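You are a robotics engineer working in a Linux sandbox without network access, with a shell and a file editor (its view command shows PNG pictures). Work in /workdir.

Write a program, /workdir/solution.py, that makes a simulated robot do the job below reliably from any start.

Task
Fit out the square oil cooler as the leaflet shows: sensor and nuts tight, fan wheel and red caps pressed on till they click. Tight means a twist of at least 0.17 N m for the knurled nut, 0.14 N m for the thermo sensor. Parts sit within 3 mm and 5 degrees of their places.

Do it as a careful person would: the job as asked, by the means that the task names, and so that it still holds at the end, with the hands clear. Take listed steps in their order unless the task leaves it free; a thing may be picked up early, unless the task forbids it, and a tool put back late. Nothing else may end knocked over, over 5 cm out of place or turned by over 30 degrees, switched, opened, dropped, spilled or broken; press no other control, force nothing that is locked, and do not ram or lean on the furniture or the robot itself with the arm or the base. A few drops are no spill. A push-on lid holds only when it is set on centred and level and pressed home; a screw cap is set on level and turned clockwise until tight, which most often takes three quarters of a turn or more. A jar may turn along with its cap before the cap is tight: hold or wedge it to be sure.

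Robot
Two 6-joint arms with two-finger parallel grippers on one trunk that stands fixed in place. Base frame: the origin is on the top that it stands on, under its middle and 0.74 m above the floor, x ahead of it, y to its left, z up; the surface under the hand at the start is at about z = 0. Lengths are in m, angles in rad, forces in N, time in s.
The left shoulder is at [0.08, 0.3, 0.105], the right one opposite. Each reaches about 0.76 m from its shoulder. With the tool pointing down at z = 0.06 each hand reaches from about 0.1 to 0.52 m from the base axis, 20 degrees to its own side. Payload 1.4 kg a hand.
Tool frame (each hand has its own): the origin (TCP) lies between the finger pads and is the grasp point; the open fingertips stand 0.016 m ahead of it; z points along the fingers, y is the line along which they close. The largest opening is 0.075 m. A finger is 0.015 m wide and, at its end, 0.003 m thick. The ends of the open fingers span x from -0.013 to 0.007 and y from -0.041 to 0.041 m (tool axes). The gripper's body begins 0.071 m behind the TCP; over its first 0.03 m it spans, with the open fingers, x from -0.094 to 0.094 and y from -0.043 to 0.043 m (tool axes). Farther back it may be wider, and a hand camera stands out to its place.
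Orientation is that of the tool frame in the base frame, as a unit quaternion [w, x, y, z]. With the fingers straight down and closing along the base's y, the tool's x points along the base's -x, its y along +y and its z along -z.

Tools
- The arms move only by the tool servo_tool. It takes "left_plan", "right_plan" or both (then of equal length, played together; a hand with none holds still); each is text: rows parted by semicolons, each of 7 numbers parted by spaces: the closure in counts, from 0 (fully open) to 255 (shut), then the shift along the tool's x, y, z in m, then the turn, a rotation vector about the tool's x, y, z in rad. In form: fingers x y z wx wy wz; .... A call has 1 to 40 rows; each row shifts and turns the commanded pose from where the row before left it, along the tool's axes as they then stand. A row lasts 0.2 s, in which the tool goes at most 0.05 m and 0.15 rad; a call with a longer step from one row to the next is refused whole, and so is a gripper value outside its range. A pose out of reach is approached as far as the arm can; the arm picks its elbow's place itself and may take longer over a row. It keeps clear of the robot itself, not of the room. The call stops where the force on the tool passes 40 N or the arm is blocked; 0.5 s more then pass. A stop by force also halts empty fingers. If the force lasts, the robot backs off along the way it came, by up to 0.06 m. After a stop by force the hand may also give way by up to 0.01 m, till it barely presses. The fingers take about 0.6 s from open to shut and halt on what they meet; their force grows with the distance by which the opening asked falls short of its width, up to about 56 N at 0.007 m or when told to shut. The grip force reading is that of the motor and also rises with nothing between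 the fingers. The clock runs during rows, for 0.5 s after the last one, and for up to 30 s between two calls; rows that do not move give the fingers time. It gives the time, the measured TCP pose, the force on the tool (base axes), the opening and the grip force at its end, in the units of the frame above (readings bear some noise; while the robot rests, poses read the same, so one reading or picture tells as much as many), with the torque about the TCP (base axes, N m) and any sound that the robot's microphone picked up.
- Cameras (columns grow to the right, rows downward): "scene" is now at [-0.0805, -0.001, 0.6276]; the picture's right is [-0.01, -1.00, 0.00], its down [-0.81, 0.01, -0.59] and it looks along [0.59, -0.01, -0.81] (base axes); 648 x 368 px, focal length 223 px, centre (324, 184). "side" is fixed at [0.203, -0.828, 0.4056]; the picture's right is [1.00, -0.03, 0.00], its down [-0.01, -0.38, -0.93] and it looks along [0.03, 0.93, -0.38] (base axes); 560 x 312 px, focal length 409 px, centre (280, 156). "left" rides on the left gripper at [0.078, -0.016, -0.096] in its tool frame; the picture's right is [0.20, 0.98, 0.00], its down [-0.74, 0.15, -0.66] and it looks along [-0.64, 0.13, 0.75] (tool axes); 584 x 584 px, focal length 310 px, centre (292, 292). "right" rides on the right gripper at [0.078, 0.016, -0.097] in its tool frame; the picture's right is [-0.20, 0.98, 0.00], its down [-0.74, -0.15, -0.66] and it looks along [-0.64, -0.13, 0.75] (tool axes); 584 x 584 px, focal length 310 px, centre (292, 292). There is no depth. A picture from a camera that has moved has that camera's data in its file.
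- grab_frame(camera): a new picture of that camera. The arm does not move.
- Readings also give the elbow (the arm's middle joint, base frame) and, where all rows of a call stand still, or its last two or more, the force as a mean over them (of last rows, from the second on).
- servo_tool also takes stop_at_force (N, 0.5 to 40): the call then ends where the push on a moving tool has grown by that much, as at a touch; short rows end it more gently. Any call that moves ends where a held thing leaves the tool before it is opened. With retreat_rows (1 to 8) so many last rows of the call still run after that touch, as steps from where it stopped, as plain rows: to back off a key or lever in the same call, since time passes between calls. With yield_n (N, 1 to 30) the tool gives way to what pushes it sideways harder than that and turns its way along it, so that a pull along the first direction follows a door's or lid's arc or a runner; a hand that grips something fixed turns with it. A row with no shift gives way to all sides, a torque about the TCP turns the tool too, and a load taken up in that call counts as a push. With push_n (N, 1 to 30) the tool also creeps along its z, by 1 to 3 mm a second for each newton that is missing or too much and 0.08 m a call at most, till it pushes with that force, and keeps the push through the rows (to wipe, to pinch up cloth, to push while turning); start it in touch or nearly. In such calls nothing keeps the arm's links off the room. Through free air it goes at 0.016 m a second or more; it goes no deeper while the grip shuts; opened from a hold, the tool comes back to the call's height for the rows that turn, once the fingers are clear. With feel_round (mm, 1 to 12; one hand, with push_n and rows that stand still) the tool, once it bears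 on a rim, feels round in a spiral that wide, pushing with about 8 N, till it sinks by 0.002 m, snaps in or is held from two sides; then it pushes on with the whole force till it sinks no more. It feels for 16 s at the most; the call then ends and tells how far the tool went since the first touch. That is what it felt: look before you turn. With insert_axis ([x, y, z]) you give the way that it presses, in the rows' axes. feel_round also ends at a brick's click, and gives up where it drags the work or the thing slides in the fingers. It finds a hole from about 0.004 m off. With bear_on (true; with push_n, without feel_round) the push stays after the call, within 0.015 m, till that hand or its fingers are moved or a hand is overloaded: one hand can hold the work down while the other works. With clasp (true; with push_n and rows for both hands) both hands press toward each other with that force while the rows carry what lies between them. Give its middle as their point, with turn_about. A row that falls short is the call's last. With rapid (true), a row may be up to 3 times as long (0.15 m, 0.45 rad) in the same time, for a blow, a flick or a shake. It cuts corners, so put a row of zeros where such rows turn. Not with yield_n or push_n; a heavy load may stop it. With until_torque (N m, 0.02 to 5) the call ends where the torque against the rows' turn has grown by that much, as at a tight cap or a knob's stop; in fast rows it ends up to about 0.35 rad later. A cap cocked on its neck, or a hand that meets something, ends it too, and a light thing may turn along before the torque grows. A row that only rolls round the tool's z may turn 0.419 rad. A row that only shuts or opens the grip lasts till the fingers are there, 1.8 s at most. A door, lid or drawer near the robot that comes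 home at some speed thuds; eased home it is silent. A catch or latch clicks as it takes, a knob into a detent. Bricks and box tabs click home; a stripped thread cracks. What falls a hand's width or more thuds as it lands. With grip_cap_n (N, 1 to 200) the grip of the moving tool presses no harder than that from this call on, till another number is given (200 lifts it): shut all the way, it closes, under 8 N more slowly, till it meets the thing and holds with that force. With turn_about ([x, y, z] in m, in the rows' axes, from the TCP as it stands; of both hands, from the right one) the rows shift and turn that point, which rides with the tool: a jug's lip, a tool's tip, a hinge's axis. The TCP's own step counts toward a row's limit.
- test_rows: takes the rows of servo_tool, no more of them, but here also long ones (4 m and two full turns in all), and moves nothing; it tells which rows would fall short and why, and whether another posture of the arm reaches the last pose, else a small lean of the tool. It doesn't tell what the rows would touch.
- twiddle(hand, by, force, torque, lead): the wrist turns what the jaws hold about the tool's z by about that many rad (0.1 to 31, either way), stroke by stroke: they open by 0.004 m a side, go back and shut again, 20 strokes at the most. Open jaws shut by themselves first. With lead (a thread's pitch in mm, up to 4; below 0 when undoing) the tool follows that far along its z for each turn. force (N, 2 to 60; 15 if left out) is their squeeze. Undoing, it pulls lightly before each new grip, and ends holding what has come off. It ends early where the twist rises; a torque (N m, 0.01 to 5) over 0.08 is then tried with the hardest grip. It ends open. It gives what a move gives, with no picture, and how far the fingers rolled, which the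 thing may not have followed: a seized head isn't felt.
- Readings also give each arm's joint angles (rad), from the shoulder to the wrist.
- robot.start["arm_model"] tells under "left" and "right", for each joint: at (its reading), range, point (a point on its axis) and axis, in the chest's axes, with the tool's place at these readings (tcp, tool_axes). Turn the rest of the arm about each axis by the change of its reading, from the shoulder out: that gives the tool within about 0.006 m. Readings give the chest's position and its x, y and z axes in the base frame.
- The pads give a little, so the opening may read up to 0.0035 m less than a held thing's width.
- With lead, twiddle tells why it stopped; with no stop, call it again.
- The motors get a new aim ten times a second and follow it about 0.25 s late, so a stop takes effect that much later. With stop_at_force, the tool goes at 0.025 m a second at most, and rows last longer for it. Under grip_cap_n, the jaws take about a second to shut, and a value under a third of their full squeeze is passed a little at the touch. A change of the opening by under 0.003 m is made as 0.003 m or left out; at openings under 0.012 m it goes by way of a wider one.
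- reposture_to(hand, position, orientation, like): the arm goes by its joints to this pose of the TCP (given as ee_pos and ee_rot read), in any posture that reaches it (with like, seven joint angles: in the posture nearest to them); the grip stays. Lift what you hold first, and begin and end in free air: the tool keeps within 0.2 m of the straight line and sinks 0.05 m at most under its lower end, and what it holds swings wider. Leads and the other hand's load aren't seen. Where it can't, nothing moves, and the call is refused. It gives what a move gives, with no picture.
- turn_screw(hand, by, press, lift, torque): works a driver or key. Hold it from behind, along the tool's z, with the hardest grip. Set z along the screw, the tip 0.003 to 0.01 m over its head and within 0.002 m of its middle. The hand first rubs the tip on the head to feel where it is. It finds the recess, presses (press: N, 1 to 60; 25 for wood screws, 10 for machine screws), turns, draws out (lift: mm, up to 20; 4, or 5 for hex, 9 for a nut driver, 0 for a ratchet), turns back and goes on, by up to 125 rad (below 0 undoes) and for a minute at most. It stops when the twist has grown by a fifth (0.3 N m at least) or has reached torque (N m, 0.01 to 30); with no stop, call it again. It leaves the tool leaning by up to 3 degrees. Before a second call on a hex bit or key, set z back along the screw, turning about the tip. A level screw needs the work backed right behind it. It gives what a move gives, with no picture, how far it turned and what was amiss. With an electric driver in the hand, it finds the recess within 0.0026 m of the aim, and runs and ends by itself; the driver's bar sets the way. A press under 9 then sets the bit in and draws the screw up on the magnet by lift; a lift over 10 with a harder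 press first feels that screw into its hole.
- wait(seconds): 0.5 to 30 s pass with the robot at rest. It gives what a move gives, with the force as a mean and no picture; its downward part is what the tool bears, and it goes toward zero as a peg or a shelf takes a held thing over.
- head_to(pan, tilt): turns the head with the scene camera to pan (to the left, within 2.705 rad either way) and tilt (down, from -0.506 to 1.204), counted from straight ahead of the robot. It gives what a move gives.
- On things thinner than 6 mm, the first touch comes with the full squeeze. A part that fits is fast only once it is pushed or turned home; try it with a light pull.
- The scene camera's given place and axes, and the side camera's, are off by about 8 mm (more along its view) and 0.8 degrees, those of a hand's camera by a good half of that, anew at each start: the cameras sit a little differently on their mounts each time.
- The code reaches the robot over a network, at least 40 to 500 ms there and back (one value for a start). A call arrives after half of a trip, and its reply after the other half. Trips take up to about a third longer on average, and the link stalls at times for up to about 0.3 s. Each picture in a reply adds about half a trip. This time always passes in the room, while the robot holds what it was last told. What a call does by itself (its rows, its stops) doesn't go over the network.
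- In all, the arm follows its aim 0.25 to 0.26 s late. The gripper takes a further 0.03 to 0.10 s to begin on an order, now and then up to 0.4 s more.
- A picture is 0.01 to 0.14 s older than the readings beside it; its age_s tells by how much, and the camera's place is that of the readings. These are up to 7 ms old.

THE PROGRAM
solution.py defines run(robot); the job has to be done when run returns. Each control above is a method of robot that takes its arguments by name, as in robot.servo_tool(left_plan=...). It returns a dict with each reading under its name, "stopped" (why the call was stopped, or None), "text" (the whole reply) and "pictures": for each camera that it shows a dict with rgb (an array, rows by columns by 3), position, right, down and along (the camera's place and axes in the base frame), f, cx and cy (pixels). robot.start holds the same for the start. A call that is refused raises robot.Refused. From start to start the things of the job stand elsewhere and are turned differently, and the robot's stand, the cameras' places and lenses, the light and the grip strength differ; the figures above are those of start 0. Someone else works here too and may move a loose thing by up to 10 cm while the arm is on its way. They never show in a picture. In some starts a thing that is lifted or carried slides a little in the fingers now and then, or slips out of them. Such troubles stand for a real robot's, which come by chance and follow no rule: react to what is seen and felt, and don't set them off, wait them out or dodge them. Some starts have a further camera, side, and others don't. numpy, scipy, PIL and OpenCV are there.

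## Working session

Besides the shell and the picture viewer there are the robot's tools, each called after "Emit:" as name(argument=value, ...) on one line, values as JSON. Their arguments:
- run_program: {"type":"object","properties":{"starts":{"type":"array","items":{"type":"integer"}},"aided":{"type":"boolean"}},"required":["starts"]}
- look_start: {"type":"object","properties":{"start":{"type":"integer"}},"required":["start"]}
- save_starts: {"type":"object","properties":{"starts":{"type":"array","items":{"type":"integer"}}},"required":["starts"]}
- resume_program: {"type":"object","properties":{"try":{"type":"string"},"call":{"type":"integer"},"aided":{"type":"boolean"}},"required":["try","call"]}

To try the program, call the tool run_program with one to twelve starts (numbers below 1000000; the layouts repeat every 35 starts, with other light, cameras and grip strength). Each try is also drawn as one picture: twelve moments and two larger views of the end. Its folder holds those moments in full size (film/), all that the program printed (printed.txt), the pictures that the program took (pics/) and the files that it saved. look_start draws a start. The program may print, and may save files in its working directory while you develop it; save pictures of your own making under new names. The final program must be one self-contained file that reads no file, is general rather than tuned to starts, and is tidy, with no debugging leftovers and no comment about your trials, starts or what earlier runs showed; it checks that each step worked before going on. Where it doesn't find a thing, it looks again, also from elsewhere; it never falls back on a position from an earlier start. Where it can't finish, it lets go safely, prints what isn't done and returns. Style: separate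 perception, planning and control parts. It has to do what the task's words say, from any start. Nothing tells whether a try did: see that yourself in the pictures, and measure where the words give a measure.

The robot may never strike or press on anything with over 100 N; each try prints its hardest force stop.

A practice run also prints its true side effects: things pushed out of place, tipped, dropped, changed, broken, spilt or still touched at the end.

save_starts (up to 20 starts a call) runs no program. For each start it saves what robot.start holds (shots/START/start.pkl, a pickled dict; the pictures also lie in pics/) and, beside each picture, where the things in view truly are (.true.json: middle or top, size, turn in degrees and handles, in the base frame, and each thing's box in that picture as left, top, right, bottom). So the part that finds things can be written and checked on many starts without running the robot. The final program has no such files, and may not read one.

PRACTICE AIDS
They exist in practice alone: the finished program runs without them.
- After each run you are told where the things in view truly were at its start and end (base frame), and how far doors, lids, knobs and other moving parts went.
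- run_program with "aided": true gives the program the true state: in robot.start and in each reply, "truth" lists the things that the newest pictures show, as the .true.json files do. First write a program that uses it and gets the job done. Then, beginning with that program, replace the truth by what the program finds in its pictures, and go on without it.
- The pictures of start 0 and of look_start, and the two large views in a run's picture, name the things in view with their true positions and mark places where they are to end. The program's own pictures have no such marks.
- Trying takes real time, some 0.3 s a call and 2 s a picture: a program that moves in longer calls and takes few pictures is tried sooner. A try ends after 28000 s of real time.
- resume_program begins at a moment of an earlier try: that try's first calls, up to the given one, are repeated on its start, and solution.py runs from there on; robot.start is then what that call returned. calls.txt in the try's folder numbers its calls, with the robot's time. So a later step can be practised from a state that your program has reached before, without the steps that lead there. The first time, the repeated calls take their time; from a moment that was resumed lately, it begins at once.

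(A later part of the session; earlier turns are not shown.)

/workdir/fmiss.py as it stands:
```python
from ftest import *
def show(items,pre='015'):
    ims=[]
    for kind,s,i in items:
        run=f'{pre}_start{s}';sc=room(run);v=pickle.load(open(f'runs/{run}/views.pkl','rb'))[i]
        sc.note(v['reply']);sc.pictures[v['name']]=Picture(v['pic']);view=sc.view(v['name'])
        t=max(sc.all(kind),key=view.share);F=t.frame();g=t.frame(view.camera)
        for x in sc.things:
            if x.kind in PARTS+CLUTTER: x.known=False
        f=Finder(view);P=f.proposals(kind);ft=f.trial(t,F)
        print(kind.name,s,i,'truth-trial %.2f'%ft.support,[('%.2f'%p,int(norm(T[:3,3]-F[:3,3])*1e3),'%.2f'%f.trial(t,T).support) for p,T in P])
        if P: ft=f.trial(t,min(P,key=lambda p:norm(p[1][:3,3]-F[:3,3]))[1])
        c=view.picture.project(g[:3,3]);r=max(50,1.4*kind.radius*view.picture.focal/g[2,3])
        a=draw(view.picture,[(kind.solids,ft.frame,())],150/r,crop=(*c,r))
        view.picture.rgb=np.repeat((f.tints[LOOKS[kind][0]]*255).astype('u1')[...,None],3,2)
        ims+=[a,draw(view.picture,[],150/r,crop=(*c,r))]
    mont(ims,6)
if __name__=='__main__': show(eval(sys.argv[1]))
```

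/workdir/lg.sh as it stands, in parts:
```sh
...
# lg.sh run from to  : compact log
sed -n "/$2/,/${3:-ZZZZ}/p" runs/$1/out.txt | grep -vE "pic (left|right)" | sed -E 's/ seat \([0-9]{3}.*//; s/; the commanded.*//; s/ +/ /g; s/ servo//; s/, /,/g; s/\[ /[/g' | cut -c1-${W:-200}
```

Emit:
run_program(starts=[0,1,3,6], aided=true)

```text
start 0: the program ran to its end; ended at 816 s after 404 calls; force stops 0; side effects: fan guard is still touched; picture: runs/016_start0/film.png
truly, at the start (base frame, m): square oil cooler middle [0.262, 0.125, 0.069], turned 180.0 degrees; fan shroud middle [0.276, 0.411, 0.03], turned -175.0 degrees; fan motor middle [0.445, 0.263, 0.02], turned 154.0 degrees; fan guard middle [0.243, -0.223, 0.009], turned 75.0 degrees; rubber spacer middle [0.459, 0.041, 0.006], turned -30.0 degrees; rubber spacer middle [0.352, -0.054, 0.006], turned 100.0 degrees; rubber spacer middle [0.316, -0.013, 0.006], turned -168.0 degrees; rubber spacer middle [0.404, -0.021, 0.006], turned -141.0 degrees; fan wheel middle [0.497, 0.45, 0.012], turned -87.0 degrees; knurled nut middle [0.475, 0.173, 0.008], turned -56.0 degrees; knurled nut middle [0.418, -0.341, 0.008], turned 57.0 degrees; knurled nut middle [0.487, 0.108, 0.008], turned 65.0 degrees; knurled nut middle [0.452, -0.266, 0.008], turned -95.0 degrees; port cap middle [0.246, 0.289, 0.008], turned -82.0 degrees; port cap middle [0.191, -0.036, 0.008], turned -151.0 degrees; thermo sensor middle [0.386, -0.292, 0.018], turned 96.0 degrees
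truly, at the end (base frame, m): square oil cooler middle [0.262, 0.124, 0.069], turned -180.0 degrees; fan shroud middle [0.261, 0.124, 0.087], turned -180.0 degrees; fan motor middle [0.261, 0.124, 0.081], turned 120.0 degrees; fan guard middle [0.29, -0.299, 0.268], turned 20.0 degrees; rubber spacer middle [0.333, 0.053, 0.051], turned -28.0 degrees; rubber spacer middle [0.19, 0.052, 0.051], turned 80.0 degrees; rubber spacer middle [0.19, 0.197, 0.051], turned -133.0 degrees; rubber spacer middle [0.333, 0.197, 0.051], turned -130.0 degrees; fan wheel middle [0.261, 0.125, 0.101], turned -152.0 degrees; knurled nut middle [0.475, 0.173, 0.008], turned -56.0 degrees; knurled nut middle [0.418, -0.341, 0.008], turned 57.0 degrees; knurled nut middle [0.487, 0.108, 0.008], turned 65.0 degrees; knurled nut middle [0.452, -0.266, 0.008], turned -95.0 degrees; port cap middle [0.148, 0.164, 0.059], turned -103.0 degrees; port cap middle [0.376, 0.164, 0.059], turned -110.0 degrees; thermo sensor middle [0.148, 0.084, 0.065], turned -130.0 degrees
Trying again: the thermo sensor is not where it was.
Trying again: the fan motor slipped out of the fingers.
Trying again: the oil cooler is not where it was.
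Trying again: the oil cooler is not to be found.
Trying again: the oil cooler is not to be found.
Trying again: the oil cooler is not to be found.
Trying again: the oil cooler is not to be found.
Giving up: the oil cooler is not to be found.
The hands are not clear: there is no way to move the fan guard.
Not done: fan guard, knurled nut, knurled nut, knurled nut, knurled nut.
calls 404 views 117 real s 1466

start 1: the program ran to its end; ended at 310 s after 158 calls; force stops 0; side effects: fan pad0 is still touched; picture: runs/016_start1/film.png
truly, at the start (base frame, m): square oil cooler middle [0.246, 0.086, 0.069], turned 98.0 degrees; fan shroud middle [0.303, 0.39, 0.03], turned -91.0 degrees; fan motor middle [0.47, 0.257, 0.02], turned 43.0 degrees; fan guard middle [0.268, -0.236, 0.009], turned -2.0 degrees; rubber spacer middle [0.382, 0.135, 0.006], turned -169.0 degrees; rubber spacer middle [0.283, -0.12, 0.006], turned -97.0 degrees; rubber spacer middle [0.64, -0.232, 0.006], turned -155.0 degrees; rubber spacer middle [0.395, 0.018, 0.006], turned 116.0 degrees; fan wheel middle [0.551, 0.426, 0.012], turned -47.0 degrees; knurled nut middle [0.555, -0.173, 0.008], turned -30.0 degrees; knurled nut middle [0.417, -0.117, 0.008], turned 164.0 degrees; knurled nut middle [0.479, -0.16, 0.008], turned -39.0 degrees; knurled nut middle [0.413, -0.234, 0.008], turned -175.0 degrees; port cap middle [0.475, 0.008, 0.008], turned 128.0 degrees; port cap middle [0.485, 0.167, 0.008], turned 96.0 degrees; thermo sensor middle [0.453, 0.093, 0.018], turned -76.0 degrees
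truly, at the end (base frame, m): square oil cooler middle [0.247, 0.086, 0.069], turned 98.0 degrees; fan shroud middle [0.303, 0.39, 0.03], turned -91.0 degrees; fan motor middle [0.47, 0.257, 0.02], turned 43.0 degrees; fan guard middle [0.268, -0.236, 0.009], turned -2.0 degrees; rubber spacer middle [0.165, 0.149, 0.163], turned 138.0 degrees; rubber spacer middle [0.283, -0.12, 0.006], turned -97.0 degrees; rubber spacer middle [0.64, -0.232, 0.006], turned -155.0 degrees; rubber spacer middle [0.395, 0.018, 0.006], turned 116.0 degrees; fan wheel middle [0.551, 0.426, 0.012], turned -47.0 degrees; knurled nut middle [0.555, -0.173, 0.008], turned -30.0 degrees; knurled nut middle [0.417, -0.117, 0.008], turned 164.0 degrees; knurled nut middle [0.479, -0.16, 0.008], turned -39.0 degrees; knurled nut middle [0.413, -0.234, 0.008], turned -175.0 degrees; port cap middle [0.302, -0.021, 0.059], turned 145.0 degrees; port cap middle [0.271, 0.205, 0.059], turned 132.0 degrees; thermo sensor middle [0.192, 0.194, 0.065], turned -42.0 degrees
Trying again: the port cap is not home.
Trying again: the rubber spacer is not to be seen in the fingers.
Trying again: the rubber spacer is not to be seen in the fingers.
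Trying again: no free way for the arm.
Trying again: no free way for the arm.
Trying again: no free way for the arm.
Giving up: no free way for the arm.
The hands are not clear: no free way for the arm.
Not done: rubber spacer, rubber spacer, rubber spacer, rubber spacer, fan shroud, fan motor, fan wheel, fan guard, knurled nut, knurled nut, knurled nut, knurled nut.
calls 158 views 34 real s 513

start 3: the program ran to its end; ended at 1344 s after 613 calls; force stops 1, the hardest at 40 N; side effects: none; picture: runs/016_start3/film.png
truly, at the start (base frame, m): square oil cooler middle [0.325, 0.29, 0.069], turned -90.0 degrees; fan shroud middle [0.28, 0.567, 0.03], turned 66.0 degrees; fan motor middle [0.487, 0.506, 0.02], turned 86.0 degrees; fan guard middle [0.203, -0.015, 0.009], turned -26.0 degrees; rubber spacer middle [0.206, 0.18, 0.006], turned 112.0 degrees; rubber spacer middle [0.447, 0.322, 0.006], turned -55.0 degrees; rubber spacer middle [0.339, 0.108, 0.006], turned 144.0 degrees; rubber spacer middle [0.549, -0.057, 0.006], turned -134.0 degrees; fan wheel middle [0.588, 0.623, 0.012], turned -89.0 degrees; knurled nut middle [0.449, 0.153, 0.008], turned 49.0 degrees; knurled nut middle [0.397, -0.049, 0.008], turned -151.0 degrees; knurled nut middle [0.481, -0.057, 0.008], turned -15.0 degrees; knurled nut middle [0.459, 0.029, 0.008], turned 167.0 degrees; port cap middle [0.49, 0.379, 0.008], turned -9.0 degrees; port cap middle [0.478, 0.273, 0.008], turned -5.0 degrees; thermo sensor middle [0.443, 0.216, 0.018], turned 21.0 degrees
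truly, at the end (base frame, m): square oil cooler middle [0.327, 0.289, 0.069], turned -90.0 degrees; fan shroud middle [0.328, 0.289, 0.087], turned 0.0 degrees; fan motor middle [0.328, 0.289, 0.081], turned 98.0 degrees; fan guard middle [0.327, 0.29, 0.125], turned 0.0 degrees; rubber spacer middle [0.399, 0.217, 0.051], turned -130.0 degrees; fan wheel middle [0.327, 0.29, 0.101], turned -124.0 degrees; knurled nut middle [0.256, 0.362, 0.129], turned 24.0 degrees; knurled nut middle [0.4, 0.361, 0.129], turned -167.0 degrees; knurled nut middle [0.399, 0.217, 0.129], turned -51.0 degrees; knurled nut middle [0.255, 0.218, 0.129], turned 101.0 degrees; port cap middle [0.287, 0.176, 0.059], turned -130.0 degrees; port cap middle [0.288, 0.404, 0.059], turned 94.0 degrees; thermo sensor middle [0.367, 0.175, 0.065], turned -89.0 degrees; scrap tray middle [0.3, -0.21, 0.013], turned -90.0 degrees; burnt insulator middle [0.42, -0.21, 0.016], turned 90.0 degrees; leaflet middle [0.599, -0.35, 0.133], turned -90.0 degrees
Trying again: the fan shroud slipped out of the fingers.
Trying again: the fan guard is not to be seen in the fingers.
Trying again: the fan guard is not to be seen in the fingers.
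Trying again: the fan guard is not to be seen in the fingers.
Trying again: the fan guard is not to be seen in the fingers.
Trying again: the fan guard is not to be seen in the fingers.
The oil cooler is fitted out.
calls 613 views 129 real s 3537

start 6: the program ran to its end; ended at 31 s after 16 calls; force stops 0; side effects: none; picture: runs/016_start6/film.png
truly, at the start (base frame, m): square oil cooler middle [0.289, 0.125, 0.069], turned -83.0 degrees; fan shroud middle [0.225, 0.427, 0.03], turned -180.0 degrees; fan motor middle [0.484, 0.361, 0.02], turned 133.0 degrees; fan guard middle [0.239, -0.177, 0.009], turned -83.0 degrees; rubber spacer middle [0.48, 0.012, 0.006], turned -68.0 degrees; rubber spacer middle [0.498, 0.073, 0.006], turned -55.0 degrees; rubber spacer middle [0.521, -0.218, 0.006], turned 9.0 degrees; rubber spacer middle [0.419, -0.121, 0.006], turned -81.0 degrees; fan wheel middle [0.488, 0.498, 0.012], turned -119.0 degrees; knurled nut middle [0.616, -0.176, 0.008], turned -107.0 degrees; knurled nut middle [0.486, -0.17, 0.008], turned 94.0 degrees; knurled nut middle [0.42, -0.279, 0.008], turned -159.0 degrees; knurled nut middle [0.474, -0.127, 0.008], turned 171.0 degrees; port cap middle [0.454, 0.257, 0.008], turned 124.0 degrees; port cap middle [0.341, 0.378, 0.008], turned 120.0 degrees; thermo sensor middle [0.619, -0.245, 0.018], turned 152.0 degrees
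truly, at the end (base frame, m): square oil cooler middle [0.289, 0.125, 0.069], turned -83.0 degrees; fan shroud middle [0.225, 0.427, 0.03], turned -180.0 degrees; fan motor middle [0.484, 0.361, 0.02], turned 133.0 degrees; fan guard middle [0.239, -0.177, 0.009], turned -83.0 degrees; rubber spacer middle [0.48, 0.012, 0.006], turned -68.0 degrees; rubber spacer middle [0.498, 0.073, 0.006], turned -55.0 degrees; rubber spacer middle [0.521, -0.218, 0.006], turned 9.0 degrees; rubber spacer middle [0.419, -0.121, 0.006], turned -81.0 degrees; fan wheel middle [0.488, 0.498, 0.012], turned -119.0 degrees; knurled nut middle [0.616, -0.176, 0.008], turned -107.0 degrees; knurled nut middle [0.486, -0.17, 0.008], turned 94.0 degrees; knurled nut middle [0.42, -0.279, 0.008], turned -159.0 degrees; knurled nut middle [0.474, -0.127, 0.008], turned 171.0 degrees; port cap middle [0.454, 0.257, 0.008], turned 124.0 degrees; port cap middle [0.341, 0.378, 0.008], turned 120.0 degrees; thermo sensor middle [0.619, -0.245, 0.018], turned 152.0 degrees
Trying again: there is no way to move the thermo sensor.
Trying again: there is no way to move the thermo sensor.
Trying again: there is no way to move the thermo sensor.
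Trying again: there is no way to move the thermo sensor.
Trying again: there is no way to move the thermo sensor.
Giving up: there is no way to move the thermo sensor.
Not done: thermo sensor, port cap, port cap, rubber spacer, rubber spacer, rubber spacer, rubber spacer, fan shroud, fan motor, fan wheel, fan guard, knurled nut, knurled nut, knurled nut, knurled nut.
calls 16 views 2 real s 45
```

View /workdir/runs/016_start3/film.png

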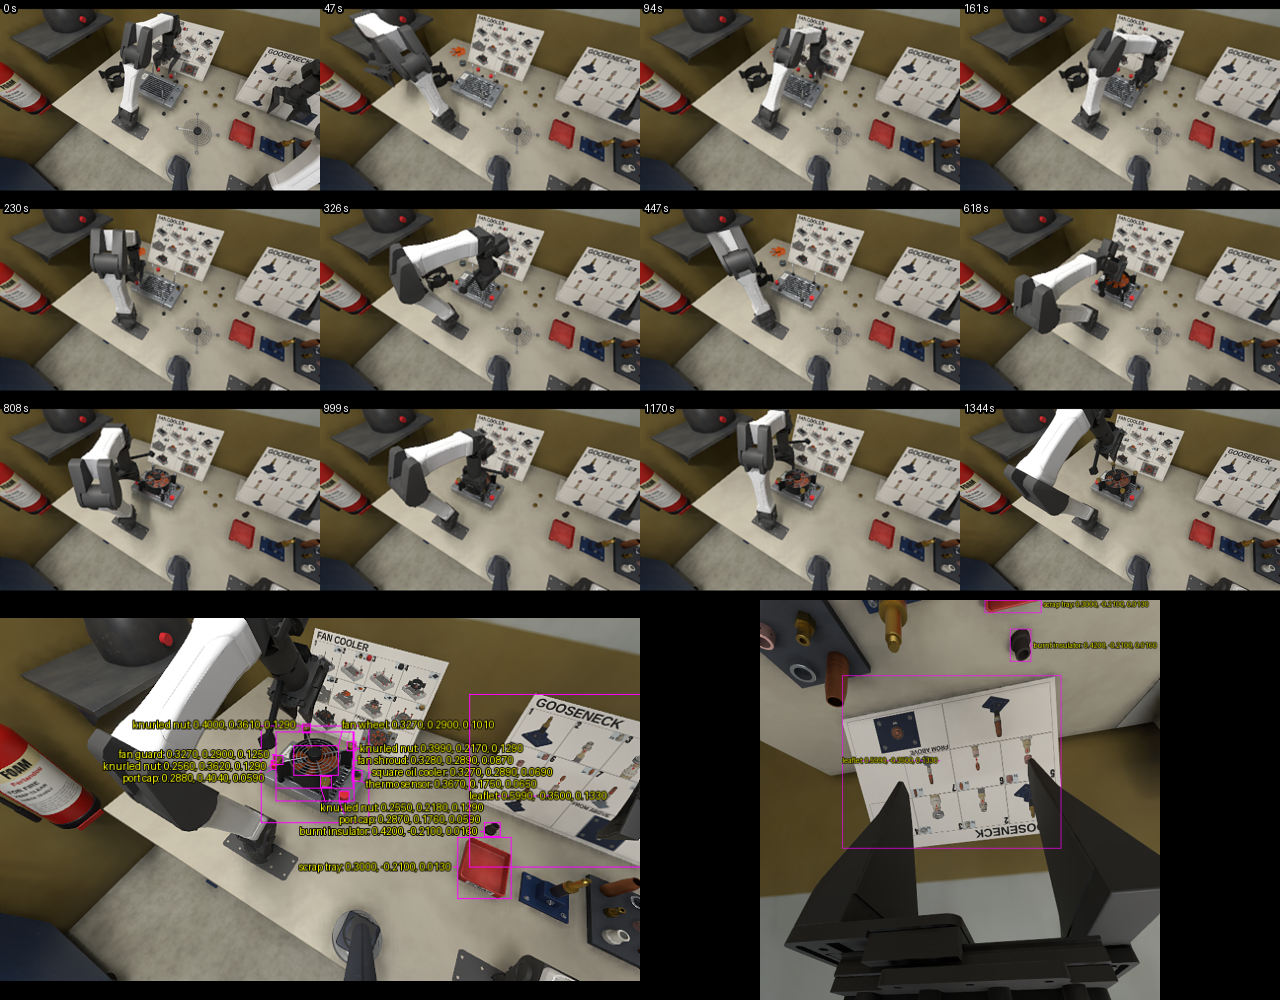

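```bash
cd /workdir
grep -E "^(TAKE|PLAN|SWING|RELEASE|PRINT|SEARCH)|stopped|heard" runs/016_start3/out.txt | sed -E 's/ p \[.*\] F/ F/; s/; the commanded.*//; s/ +/ /g; s/\| tilt/t/' | cut -c1-170
```

```text
SEARCH ['knurled nut', 'knurled nut', 'knurled nut']
TAKE thermo sensor (438.0 212.5 0.0 t -0.0 0.0 yaw 20.4) real 115 cpu 23
PLAN left score 0.57 lean 10 seat [114. 40. 47.] cpu 0.1
PLAN left score 0.68 lean 10 seat [114. 40. 47.] cpu 0.0
RELEASE (-0.7 -0.1 4.7 t 0.1 0.0 yaw 0.2)
SWING left lean 0 arc 130
#72 t187 l servo 9 {'until_torque': 0.3, 'rapid': True} F [-2.2, 2.3, -3.5] [0.02, 0.19, -0.02] w 22.7 21.8 ['stopped in row 5 (left hand): the torque grew by the amount 
#76 t193 l servo 19 {'until_torque': 0.35} F [0.0, 0.3, 0.3] [0.0, 0.03, -0.02] w 22.3 42.2 ['stopped in row 4 (left hand): the torque grew by the amount asked
TAKE port cap (473.9 270.2 -0.0 t -0.0 -0.0 yaw 0.0) real 290 cpu 27
PLAN left score 0.74 lean 0 seat [-114. -40. 52.] cpu 0.4
PLAN left score 0.75 lean 0 seat [-114. -40. 52.] cpu 0.0
#95 t228 l servo 7 F [2.6, 0.9, 10.6] [0.03, 0.16, -0.02] w 25.2 27.6 ['heard: snap']
RELEASE (0.9 -0.9 0.5 t -0.2 0.1 yaw -170.3)
TAKE port cap (486.4 376.3 0.0 t 0.0 0.0 yaw 0.0) real 353 cpu 29
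PLAN left score 0.70 lean 0 seat [114. -40. 52.] cpu 0.4
PLAN left score 0.68 lean 1 seat [114. -40. 52.] cpu 0.0
#115 t262 l servo 7 F [2.9, -0.6, 11.6] [-0.01, 0.06, 0.0] w 25.2 28.0 ['heard: snap']
RELEASE (-0.1 -0.8 0.1 t -0.0 0.1 yaw -30.4)
TAKE rubber spacer (201.5 177.9 -0.0 t -0.0 -0.0 yaw -0.0) real 415 cpu 31
PLAN left score 0.50 lean 25 seat [-72. -72. 45.] cpu 0.5
PLAN left score 0.62 lean 25 seat [-72. -72. 45.] cpu 0.0
RELEASE (0.3 -0.2 10.7 t -0.1 0.0 yaw 110.2)
TAKE rubber spacer (334.1 105.9 0.0 t -0.0 0.0 yaw -0.0) real 478 cpu 33
PLAN left score 0.77 lean 10 seat [ 72. -72. 45.] cpu 0.5
PLAN left score 0.78 lean 10 seat [ 72. -72. 45.] cpu 0.0
RELEASE (0.3 0.1 11.1 t 0.1 0.3 yaw 139.6)
TAKE rubber spacer (442.9 319.5 0.0 t -0.0 0.0 yaw -0.0) real 532 cpu 36
PLAN left score 0.80 lean 10 seat [-72. 72. 45.] cpu 0.4
PLAN left score 0.83 lean 9 seat [-72. 72. 45.] cpu 0.0
RELEASE (0.2 0.6 12.6 t 0.2 -0.0 yaw 99.9)
TAKE rubber spacer (543.0 -60.2 -0.0 t -0.0 0.0 yaw 0.0) real 590 cpu 38
PLAN left score 0.47 lean 35 seat [72. 72. 45.] cpu 0.1
PLAN left score 0.58 lean 35 seat [72. 72. 45.] cpu 0.0
RELEASE (-0.4 -0.7 8.4 t 0.3 0.2 yaw 110.2)
TAKE fan shroud (276.6 565.1 0.0 t 0.0 0.0 yaw 65.8) real 736 cpu 42
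PLAN left score 0.86 lean 15 seat [ 0. 0. 57.] cpu 0.2
#227 t451 l servo 5 F [0.1, 0.0, 0.1] [0.0, 0.01, 0.02] w 0.0 41.9 ['stopped in row 5 (left hand): the held thing left the tool
PRINT Trying again: the fan shroud slipped out of the fingers.
SEARCH ['fan shroud']
TAKE fan shroud (275.2 562.3 0.0 t -0.0 0.0 yaw 64.8) real 764 cpu 44
PLAN left score 0.86 lean 15 seat [ 0. 0. 57.] cpu 0.2
PLAN left score 0.92 lean 15 seat [ 0. 0. 57.] cpu 0.0
RELEASE (-0.3 -0.3 1.5 t 0.2 0.2 yaw 90.1)
TAKE fan motor (483.4 503.3 0.0 t 0.0 0.0 yaw -0.0) real 831 cpu 48
PLAN left score 0.62 lean 10 seat [0. 0. 4.] cpu 0.4
PLAN left score 0.52 lean 10 seat [0. 0. 4.] cpu 0.0
RELEASE (-0.2 0.2 1.0 t -0.1 -0.1 yaw 10.1)
TAKE fan wheel (585.3 619.0 -0.0 t -0.0 0.0 yaw 25.3) real 887 cpu 52
PLAN left score 0.50 lean 40 seat [ 0. 0. 28.] cpu 0.1
PLAN left score 0.70 lean 41 seat [ 0. 0. 28.] cpu 0.0
#333 t622 l servo 3 F [-2.4, -0.1, 2.1] [0.0, -0.01, 0.05] w 39.6 53.9 ['heard: snap', 'stopped in row 3 (left hand): the force on the tool passed its limit at 40 N (the 
RELEASE (4.9 -2.0 1.7 t -1.1 0.5 yaw -20.1)
TAKE fan guard (197.4 -16.4 0.0 t -0.0 -0.0 yaw 63.9) real 1146 cpu 66
PLAN left score 0.80 lean 5 seat [ 0. 0. 117.] cpu 0.8
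PLAN left score 0.81 lean 5 seat [ 0. 0. 117.] cpu 0.0
PRINT Trying again: the fan guard is not to be seen in the fingers.
PLAN left score 0.82 lean 5 seat [ 0. 0. 117.] cpu 0.0
PRINT Trying again: the fan guard is not to be seen in the fingers.
PLAN left score 0.83 lean 5 RELAY [ 57. 573. -0.] cpu 0.5
RELEASE (0.8 0.2 1.3 t -0.3 0.2 yaw -169.7)
TAKE fan guard (57.2 572.9 0.0 t -0.0 0.0 yaw -169.9) real 1218 cpu 72
PLAN left score 0.82 lean 10 seat [ 0. 0. 117.] cpu 0.6
PLAN left score 0.84 lean 10 seat [ 0. 0. 117.] cpu 0.0
PRINT Trying again: the fan guard is not to be seen in the fingers.
PLAN left score 0.84 lean 10 seat [ 0. 0. 117.] cpu 0.0
PRINT Trying again: the fan guard is not to be seen in the fingers.
PLAN left score 0.83 lean 10 RELAY [ 57. 573. -0.] cpu 0.6
RELEASE (-0.4 -0.0 0.7 t -0.3 0.2 yaw -179.7)
TAKE fan guard (56.6 573.1 0.0 t -0.0 0.0 yaw -180.0) real 1288 cpu 79
PLAN left score 0.83 lean 10 seat [ 0. 0. 117.] cpu 0.5
PLAN left score 0.87 lean 10 seat [ 0. 0. 117.] cpu 0.0
PRINT Trying again: the fan guard is not to be seen in the fingers.
PLAN left score 0.87 lean 10 seat [ 0. 0. 117.] cpu 0.0
RELEASE (-0.0 0.7 1.7 t -0.1 -0.0 yaw 179.8)
TAKE knurled nut (444.2 149.5 -0.0 t -0.0 0.0 yaw -0.0) real 1356 cpu 87
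PLAN left score 0.87 lean 10 seat [-72. -72. 121.] cpu 0.3
PLAN left score 0.86 lean 10 seat [-72. -72. 121.] cpu 0.0
RELEASE (0.5 1.8 6.8 t 0.2 -0.6 yaw 119.9)
SWING left lean 0 arc 240
#448 t867 l servo 18 {'until_torque': 0.3, 'rapid': True} F [0.6, -0.4, 2.1] [0.04, 0.23, -0.13] w 22.3 26.6 ['stopped in row 4 (left hand): the torque grew by the amount
#452 t877 l servo 19 {'until_torque': 0.35} F [-0.5, 0.6, 1.4] [0.05, -0.1, 0.02] w 22.3 40.3 ['stopped in row 15 (left hand): the torque grew by the amount asked
TAKE knurled nut (454.1 25.6 0.0 t 0.0 -0.0 yaw -0.0) real 1837 cpu 95
PLAN left score 0.87 lean 10 seat [ 72. -72. 121.] cpu 0.4
PLAN left score 0.89 lean 10 seat [ 72. -72. 121.] cpu 0.0
RELEASE (0.5 1.6 6.6 t -0.1 -0.5 yaw 100.0)
SWING left lean 0 arc 240
#499 t1012 l servo 18 {'until_torque': 0.3, 'rapid': True} F [-0.4, 0.7, 0.5] [0.02, 0.03, -0.06] w 0.0 40.9 ['stopped in row 11 (left hand): the held thing left the tool
#501 t1017 l servo 18 {'until_torque': 0.3, 'rapid': True} F [2.2, 1.6, 1.5] [-0.04, -0.04, -0.08] w 23.0 24.2 ['stopped in row 3 (left hand): the torque grew by the amou
#505 t1024 l servo 19 {'until_torque': 0.35} F [0.7, -0.4, 1.6] [0.06, 0.35, -0.04] w 22.7 42.0 ['stopped in row 4 (left hand): the torque grew by the amount asked
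TAKE knurled nut (391.7 -51.6 -0.0 t 0.0 -0.0 yaw -0.0) real 2395 cpu 104
PLAN left score 0.87 lean 10 seat [-72. 72. 121.] cpu 0.5
PLAN left score 0.89 lean 10 seat [-72. 72. 121.] cpu 0.0
RELEASE (0.5 2.5 6.6 t -0.2 -0.8 yaw 149.8)
SWING left lean 0 arc 240
#552 t1167 l servo 18 {'until_torque': 0.3, 'rapid': True} F [1.8, -2.0, -0.8] [0.02, -0.05, 0.03] w 0.0 41.3 ['stopped in row 12 (left hand): the held thing left the too
#554 t1176 l servo 18 {'until_torque': 0.3, 'rapid': True} F [-1.0, -0.1, -2.2] [0.0, -0.07, 0.01] w 16.6 0.5 ['stopped in row 11 (left hand): the torque grew by the amou
#558 t1186 l servo 19 {'until_torque': 0.35} F [0.7, -0.6, 0.9] [-0.02, 0.06, -0.06] w 22.3 40.3 ['stopped in row 13 (left hand): the torque grew by the amount asked
TAKE knurled nut (474.8 -60.3 0.0 t 0.0 -0.0 yaw 0.0) real 2994 cpu 112
PLAN left score 0.67 lean 25 seat [ 72. 72. 121.] cpu 0.3
PLAN left score 0.78 lean 25 seat [ 72. 72. 121.] cpu 0.0
RELEASE (0.3 1.7 6.8 t -0.4 -0.7 yaw 119.9)
SWING left lean 5 arc 230
#605 t1324 l servo 17 {'until_torque': 0.3, 'rapid': True} F [-1.9, 1.6, -0.9] [-0.04, 0.03, -0.1] w 22.7 25.9 ['stopped in row 14 (left hand): the torque grew by the amo
#609 t1336 l servo 19 {'until_torque': 0.35} F [0.4, 0.8, 0.4] [0.03, 0.1, -0.03] w 22.3 39.5 ['stopped in row 17 (left hand): the torque grew by the amount asked
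PRINT The oil cooler is fitted out.
```

```bash
cd /workdir && cat > lg.sh <<'E'
#!/bin/bash
# lg.sh run from to  : compact log
sed -n "/$2/,/${3:-ZZZZ}/p" runs/$1/out.txt | sed -E 's/; the commanded.*//; s/ +/ /g; s/ servo//; s/, /,/g; s/\[ /[/g; s/\| tilt/t/; s/ yaw [-0-9.]+$//; s/.until_torque.:/T/; s/,.rapid.: True//; s/.grip_cap_n.:/G/; s/\((left|right) hand\)//; s/pic (l|r)[a-z]+ view/view/; s/ sup / /; s/share //' | sed -z 's/\n lag/ lag/g; s/\(view [0-9]*\)\n/\1/g' | cut -c1-${W:-170}
E
./lg.sh 016_start3 '^#284 ' '^#300 '; echo ...; ./lg.sh 016_start3 '^#322 ' '^#338 '; ./lg.sh 016_start3 '^#545 ' '^#562 '
```

```text
#284 view 69 oil cooler NO 0.53 0.03 sur 1.9 d[0. 0. 0.] (320.8 287.8 -0.1 t -0.0 0.0 yaw -90.3) true [325. 290.] z[0. 138.] tilt 0
 fan shroud ok 0.69 0.47 sur 0.9 d[-0.3 0.9 -0.2] (320.9 288.3 57.4 t 0.1 0.1 yaw -0.1) true [325. 290.] z[57. 117.] tilt 0
 fan motor ok 0.61 0.16 sur 1.5 d[-0.1 -0. -0.1] (321.1 287.8 61.2 t 0.3 0.2 yaw 10.0) true [326. 290.] z[61. 101.] tilt 0
 fan wheel ok 0.65 0.84 sur 0.1 d[0.1 0.1 0.2] (320.6 288.8 108.1 t -0.0 -0.0 yaw -10.1) true [325. 291.] z[107. 132.] tilt 0
#285 t549 l 4 p [318. 292.7 139. ] F [-0.4,-1.4,1.2] [0.0,0.06,0.04] w 39.6 54.2  lag [-0.3 0.5 0.9]
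#286 t552 l 7 p [318.6 291.8 134.3] F [-0.7,-0.7,5.3] [0.01,0.09,-0.02] w 39.6 54.2  lag [0.3 -0.3 4.7]
#287 t553 l 3 p [319.1 292.1 144. ] F [-1.4,0.4,-2.6] [0.0,-0.05,0.01] w 39.6 54.5  lag [0.7 0. -2. ]
#288 t554 l 3 p [318.9 292.1 141.6] F [0.1,0.1,0.7] [0.0,0.08,-0.02] w 39.6 54.1  lag [0.4 0.1 0.5]
#289 view 70 oil cooler NO 0.46 0.04 sur 1.6 d[0. 0. 0.] (320.8 287.8 -0.1 t -0.0 0.0 yaw -90.3) true [325. 290.] z[0. 138.] tilt 0
 fan shroud ok 0.67 0.45 sur 0.5 d[0.1 -0.6 0.1] (320.9 288.3 57.4 t 0.0 0.1 yaw -0.1) true [325. 290.] z[57. 117.] tilt 0
 fan motor ok 0.59 0.16 sur 1.2 d[0.1 0.2 0. ] (321.1 287.9 61.2 t 0.3 0.3 yaw 10.0) true [326. 290.] z[61. 101.] tilt 0
 fan wheel ok 0.68 0.84 sur 0.0 d[-0. 0. 0.] (321.5 288.5 106.5 t 0.4 0.2 yaw -10.1) true [326. 290.] z[105. 131.] tilt 1
#290 t557 l 3 p [318. 292.2 138.1] F [0.2,0.1,1.4] [0.01,0.09,-0.04] w 39.6 54.5  lag [-0.6 0.5 -0.1]
#291 t559 l 7 p [318.5 291.2 134.4] F [-0.1,0.7,3.9] [-0.06,0.12,-0.02] w 39.6 54.2  lag [-0. -0.5 4.5]
#292 t560 l 3 p [318.4 291.6 145.2] F [-1.6,0.7,-2.6] [0.0,-0.03,0.02] w 39.6 54.2  lag [-0.2 -0.1 -1.1]
#293 t561 l 3 p [319.2 291.9 142.8] F [-1.0,-0.7,1.2] [0.0,0.03,-0.04] w 39.6 54.0  lag [0. -0.4 1.6]
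#294 view 71 oil cooler NO 0.53 0.03 sur 1.5 d[-0. 0. -0.] (320.8 287.8 -0.1 t -0.0 0.0 yaw -90.3) true [325. 290.] z[0. 138.] tilt 0
 fan shroud ok 0.66 0.44 sur 0.4 d[0.1 -0.1 0. ] (320.9 288.3 57.4 t 0.1 0.1 yaw -0.1) true [326. 290.] z[57. 117.] tilt 0
 fan motor ok 0.54 0.20 sur 0.7 d[-0. 0.1 -0. ] (321.1 287.9 61.2 t 0.3 0.3 yaw 10.0) true [326. 290.] z[61. 101.] tilt 0
 fan wheel ok 0.66 0.84 sur 0.0 d[-0. -0. -0.] (321.8 288.2 107.8 t 0.2 0.4 yaw -9.9) true [327. 290.] z[107. 132.] tilt 0
#295 t564 l 3 p [319. 292.4 138.5] F [-1.0,-0.8,0.6] [0.03,0.06,0.02] w 39.6 53.7  lag [-0.3 0.1 0.3]
#296 t566 l 7 p [319.5 292.4 134.8] F [-1.2,-1.2,6.1] [-0.04,0.12,0.05] w 39.6 54.1  lag [0.3 0.1 5. ]
#297 t568 l 3 p [318.9 290.9 144.4] F [-1.4,1.0,-3.2] [0.01,-0.07,-0.08] w 39.6 54.1  lag [0.2 -0.8 -1.8]
#298 t569 l 3 p [318.9 292.2 143.6] F [1.8,0.2,1.3] [-0.01,0.04,0.04] w 39.6 53.7  lag [0.7 -0.1 2.4]
#299 view 72 oil cooler NO 0.53 0.04 sur 1.7 d[0. 0. 0.] (320.8 287.8 -0.1 t -0.0 0.0 yaw -90.3) true [325. 290.] z[0. 138.] tilt 0
 fan shroud ok 0.63 0.43 sur 0.4 d[0.2 0.5 0. ] (320.9 288.3 57.4 t 0.1 0.1 yaw -0.1) true [326. 290.] z[57. 117.] tilt 0
 fan motor ok 0.56 0.24 sur 1.0 d[0.1 0.2 -0. ] (321.1 288.0 61.2 t 0.3 0.2 yaw 9.9) true [326. 290.] z[61. 101.] tilt 0
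 fan wheel ok 0.65 0.85 sur 0.0 d[-0. -0. 0.] (321.1 288.0 108.6 t 0.4 0.3 yaw -9.9) true [326. 290.] z[107. 133.] tilt 1
#300 t572 l 3 p [317.9 294.1 136.5] F [1.3,-0.9,1.5] [0.02,0.1,0.05] w 39.6 54.0 
...
#322 t605 l 3 p [319.7 292.1 144. ] F [-1.2,0.1,-3.1] [0.03,-0.06,0.02] w 39.6 53.6  lag [0.5 0.3 -2.2]
#323 t607 l 4 p [316.9 292.2 141.5] F [1.2,-1.3,1.8] [-0.01,0.05,0.0] w 39.6 53.9  lag [-0.8 0.3 0.4]
#324 view 77 oil cooler NO 0.50 0.03 sur 2.1 d[-0. -0. 0.] (320.8 287.8 -0.1 t -0.0 0.0 yaw -90.3) true [325. 290.] z[0. 138.] tilt 0
 fan shroud ok 0.67 0.50 sur 0.7 d[0. -0.6 0.3] (320.9 288.2 57.3 t 0.1 0.1 yaw -0.2) true [326. 290.] z[57. 117.] tilt 0
 fan motor ok 0.63 0.12 sur 0.5 d[-0. 0. -0.] (321.2 288.1 61.1 t 0.3 0.3 yaw 9.9) true [326. 290.] z[61. 101.] tilt 0
 fan wheel ok 0.66 0.79 sur 0.1 d[0.1 -0. -0. ] (319.3 289.1 106.2 t 0.3 0.2 yaw -9.8) true [324. 291.] z[105. 131.] tilt 1
#325 t609 l 3 p [317.7 291.7 139.8] F [0.7,0.7,1.1] [0.0,-0.01,0.05] w 39.6 53.9  lag [0.2 0.3 1.3]
#326 t612 l 7 p [317.9 291.3 130.8] F [-0.1,-0.6,1.6] [0.0,0.06,-0.03] w 39.6 53.6  lag [0.5 -0.1 0.8]
#327 t614 l 7 p [318.3 291.2 124.8] F [-4.2,0.2,9.2] [0.12,0.21,0.0] w 39.6 53.6  lag [-0.6 -0.2 10.3]
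#328 t615 l 3 p [318.1 291. 123.4] F [-6.4,1.3,12.9] [0.09,0.32,-0.01] w 39.6 54.1  lag [-0.7 -0.6 13.9]
#329 t616 l 3 p [318.2 291.5 122.1] F [-11.0,0.6,15.5] [0.12,0.26,0.03] w 39.6 53.6  lag [-0.6 -0.1 17.6]
#330 t618 l 3 p [318. 291.2 121.9] F [-12.2,-0.8,20.1] [0.06,0.31,0.0] w 39.6 54.2  lag [-0.8 -0.5 22.3]
#331 t619 l 3 p [318.3 291.1 121.7] F [-13.8,0.7,22.3] [0.02,0.38,-0.01] w 39.6 54.1  lag [-0.4 -0.6 27.1]
#332 t620 l 3 p [318.4 291.4 121.2] F [-17.7,0.5,27.3] [0.03,0.41,0.01] w 39.6 53.9  lag [-0.3 -0.3 32.5]
#333 t622 l 3 p [320.2 291.5 124.5] F [-2.4,-0.1,2.1] [0.0,-0.01,0.05] w 39.6 53.9 ['heard: snap','stopped in row 3 : the force on the tool passed its limit at 40 N (the 
#334 t623 l 1 p [323.3 290.9 125.9] F [-3.2,0.7,1.8] [-0.06,-0.15,-0.07] w 39.6 54.3  lag [4.6 -1. 1.2]
RELEASE (4.9 -2.0 1.7 t -1.1 0.5 yaw -20.1)
#335 t624 l 1 p [322. 291.1 122.9] F [-1.0,-0.1,-1.3] [-0.03,-0.06,-0.02] w 52.6 0.0 
#336 t625 l 2 p [315.7 291.8 135.4] F [-1.5,-0.8,-3.4] [-0.04,-0.08,0.06] w 52.6 0.1  lag [-3.2 -0.2 -7.3]
#337 view 78 oil cooler NO 0.58 0.03 sur 1.3 d[0. 0. 0.] (320.8 287.8 -0.1 t -0.0 0.0 yaw -90.3) true [328. 289.] z[0. 138.] tilt 0
 fan shroud ok 0.64 0.52 sur 2.4 d[2.8 -0.3 0.6] (320.9 288.3 57.3 t 0.1 0.1 yaw -0.2) true [329. 289.] z[57. 117.] tilt 0
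 fan wheel ok 0.66 0.75 sur 0.6 d[-0.9 0.2 0. ] (320.7 288.6 89.1 t 0.0 0.1 yaw -10.1) true [327. 290.] z[89. 113.] tilt 0
TAKE fan guard (197.4 -16.4 0.0 t -0.0 -0.0 yaw 63.9) real 1146 cpu 66
PLAN left score 0.80 lean 5 seat [0. 0. 117.] cpu 0.8
#338 t632 l 22 p [196.1 -21.1 58.9] F [-0.6,2.6,0.5] [0.01,0.0,0.01] w 52.6 0.1 
#545 t1133 l 17 {G 25} p [399.8 362.3 145.9] F [0.0,0.5,-0.6] [-0.08,-0.07,-0.03] w 22.3 26.2 
#546 t1137 l 18 {T 0.3} p [401. 362.8 146.1] F [4.2,-0.1,2.0] [-0.04,-0.1,0.07] w 22.3 26.5 
#547 t1142 l 17 {G 25} p [400. 361.9 146.4] F [3.3,2.2,1.0] [-0.07,0.12,-0.04] w 22.7 20.6 
#548 t1146 l 18 {T 0.3} p [401.3 363. 146.1] F [2.6,-1.1,3.0] [-0.01,-0.12,0.06] w 22.7 20.9 
#549 t1152 l 17 {G 25} p [400.3 361.8 146.2] F [2.1,2.6,1.3] [-0.11,0.11,-0.06] w 22.7 20.9 
#550 t1156 l 18 {T 0.3} p [401.7 363.5 145.8] F [2.8,0.3,2.0] [-0.05,-0.08,0.01] w 22.7 20.4 
#551 t1161 l 17 {G 25} p [399.8 362.3 145.5] F [2.8,1.8,0.7] [-0.15,0.09,-0.04] w 22.7 20.8 
#552 t1167 l 18 {T 0.3} p [415.7 357.5 142.5] F [1.8,-2.0,-0.8] [0.02,-0.05,0.03] w 0.0 41.3 ['stopped in row 12 : the held thing left the tool
#553 t1170 l 12 {G 25} p [399.5 363.1 143.3] F [2.3,2.3,1.0] [-0.07,0.08,-0.04] w 23.0 20.5 
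#554 t1176 l 18 {T 0.3} p [414.9 363.8 141.9] F [-1.0,-0.1,-2.2] [0.0,-0.07,0.01] w 16.6 0.5 ['stopped in row 11 : the torque grew by the amount asked
#555 t1177 l 1 p [410.6 363. 142.2] F [-4.2,-0.7,-1.6] [0.04,-0.06,-0.01] w 33.8 0.0 
#556 view 119 oil cooler ok 0.62 0.12 sur 2.1 d[0.5 3.2 -0.2] (321.1 287.5 -0.1 t -0.0 0.0 yaw -90.4) true [327. 290.] z[0. 138.] tilt 0
 fan shroud ok 0.65 0.17 sur 1.9 d[-0.1 -0.6 0.6] (321.9 287.2 57.6 t 0.2 0.1 yaw -0.2) true [328. 289.] z[57. 117.] tilt 0
 fan motor NO 0.63 0.05 sur 1.3 d[0. -0. 0.] (322.3 287.2 61.3 t 0.4 0.2 yaw 10.0) true [328. 289.] z[61. 101.] tilt 0
 fan guard ok 0.70 0.28 sur 2.2 d[0.1 -0. 0.2] (320.7 288.1 117.4 t 0.1 -0.1 yaw 89.8) true [327. 290.] z[117. 134.] tilt 0
 knurled nut ok 0.60 1.00 sur 2.4 d[-0.1 -0.8 0.8] (393.1 358.5 121.6 t 4.4 0.8 yaw -26.5) true [400. 361.] z[121. 137.] tilt 0
#557 t1182 l 10 {G 45} p [399. 363.4 145.9] F [0.6,0.6,0.6] [-0.08,0.0,-0.03] w 22.7 42.4 
#558 t1186 l 19 {T 0.35} p [399.4 364.5 145.4] F [0.7,-0.6,0.9] [-0.02,0.06,-0.06] w 22.3 40.3 ['stopped in row 13 : the torque grew by the amount asked
#559 t1187 l 1 p [399.4 364.8 145.4] F [0.8,-0.9,0.9] [-0.03,0.01,-0.06] w 34.2 0.0 
#560 t1195 l 33 p [399.2 364. 170.9] F [-1.1,0.5,-0.8] [0.02,-0.02,-0.01] w 34.2 0.1  lag [-1.4 -1.1 0. ]
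#561 view 120 oil cooler ok 0.54 0.25 sur 5.3 d[1. -1. -0.6] (321.2 287.6 -0.1 t -0.0 0.0 yaw -90.4) true [327. 290.] z[0. 138.] tilt 0
 fan shroud NO 0.49 0.38 sur 2.7 d[0. 0. 0.] (322.0 287.2 57.6 t 0.2 0.0 yaw -0.2) true [328. 289.] z[57. 117.] tilt 0
 fan motor ok 0.63 0.06 sur 0.8 d[-0.1 -0. 0.1] (322.3 287.3 61.3 t 0.4 0.2 yaw 10.0) true [328. 289.] z[61. 101.] tilt 0
 fan guard ok 0.70 0.53 sur 2.0 d[-0. -0.5 0. ] (320.7 288.1 117.4 t 0.1 -0.1 yaw 89.8) true [327. 290.] z[117. 134.] tilt 0
 knurled nut ok 0.57 1.00 sur 2.8 d[0.5 -1.3 0.4] (394.9 359.5 122.0 t -3.9 -3.1 yaw 85.6) true [400. 361.] z[121. 137.] tilt 0
TAKE knurled nut (474.8 -60.3 0.0 t 0.0 -0.0 yaw 0.0) real 2994 cpu 112
PLAN left score 0.67 lean 25 seat [72. 72. 121.] cpu 0.3
#562 t1202 l 24 p [473.9 -60.1 57.1] F [-4.7,4.3,-0.8] [-0.04,0.0,-0.03] w 40.3 0.1 
```

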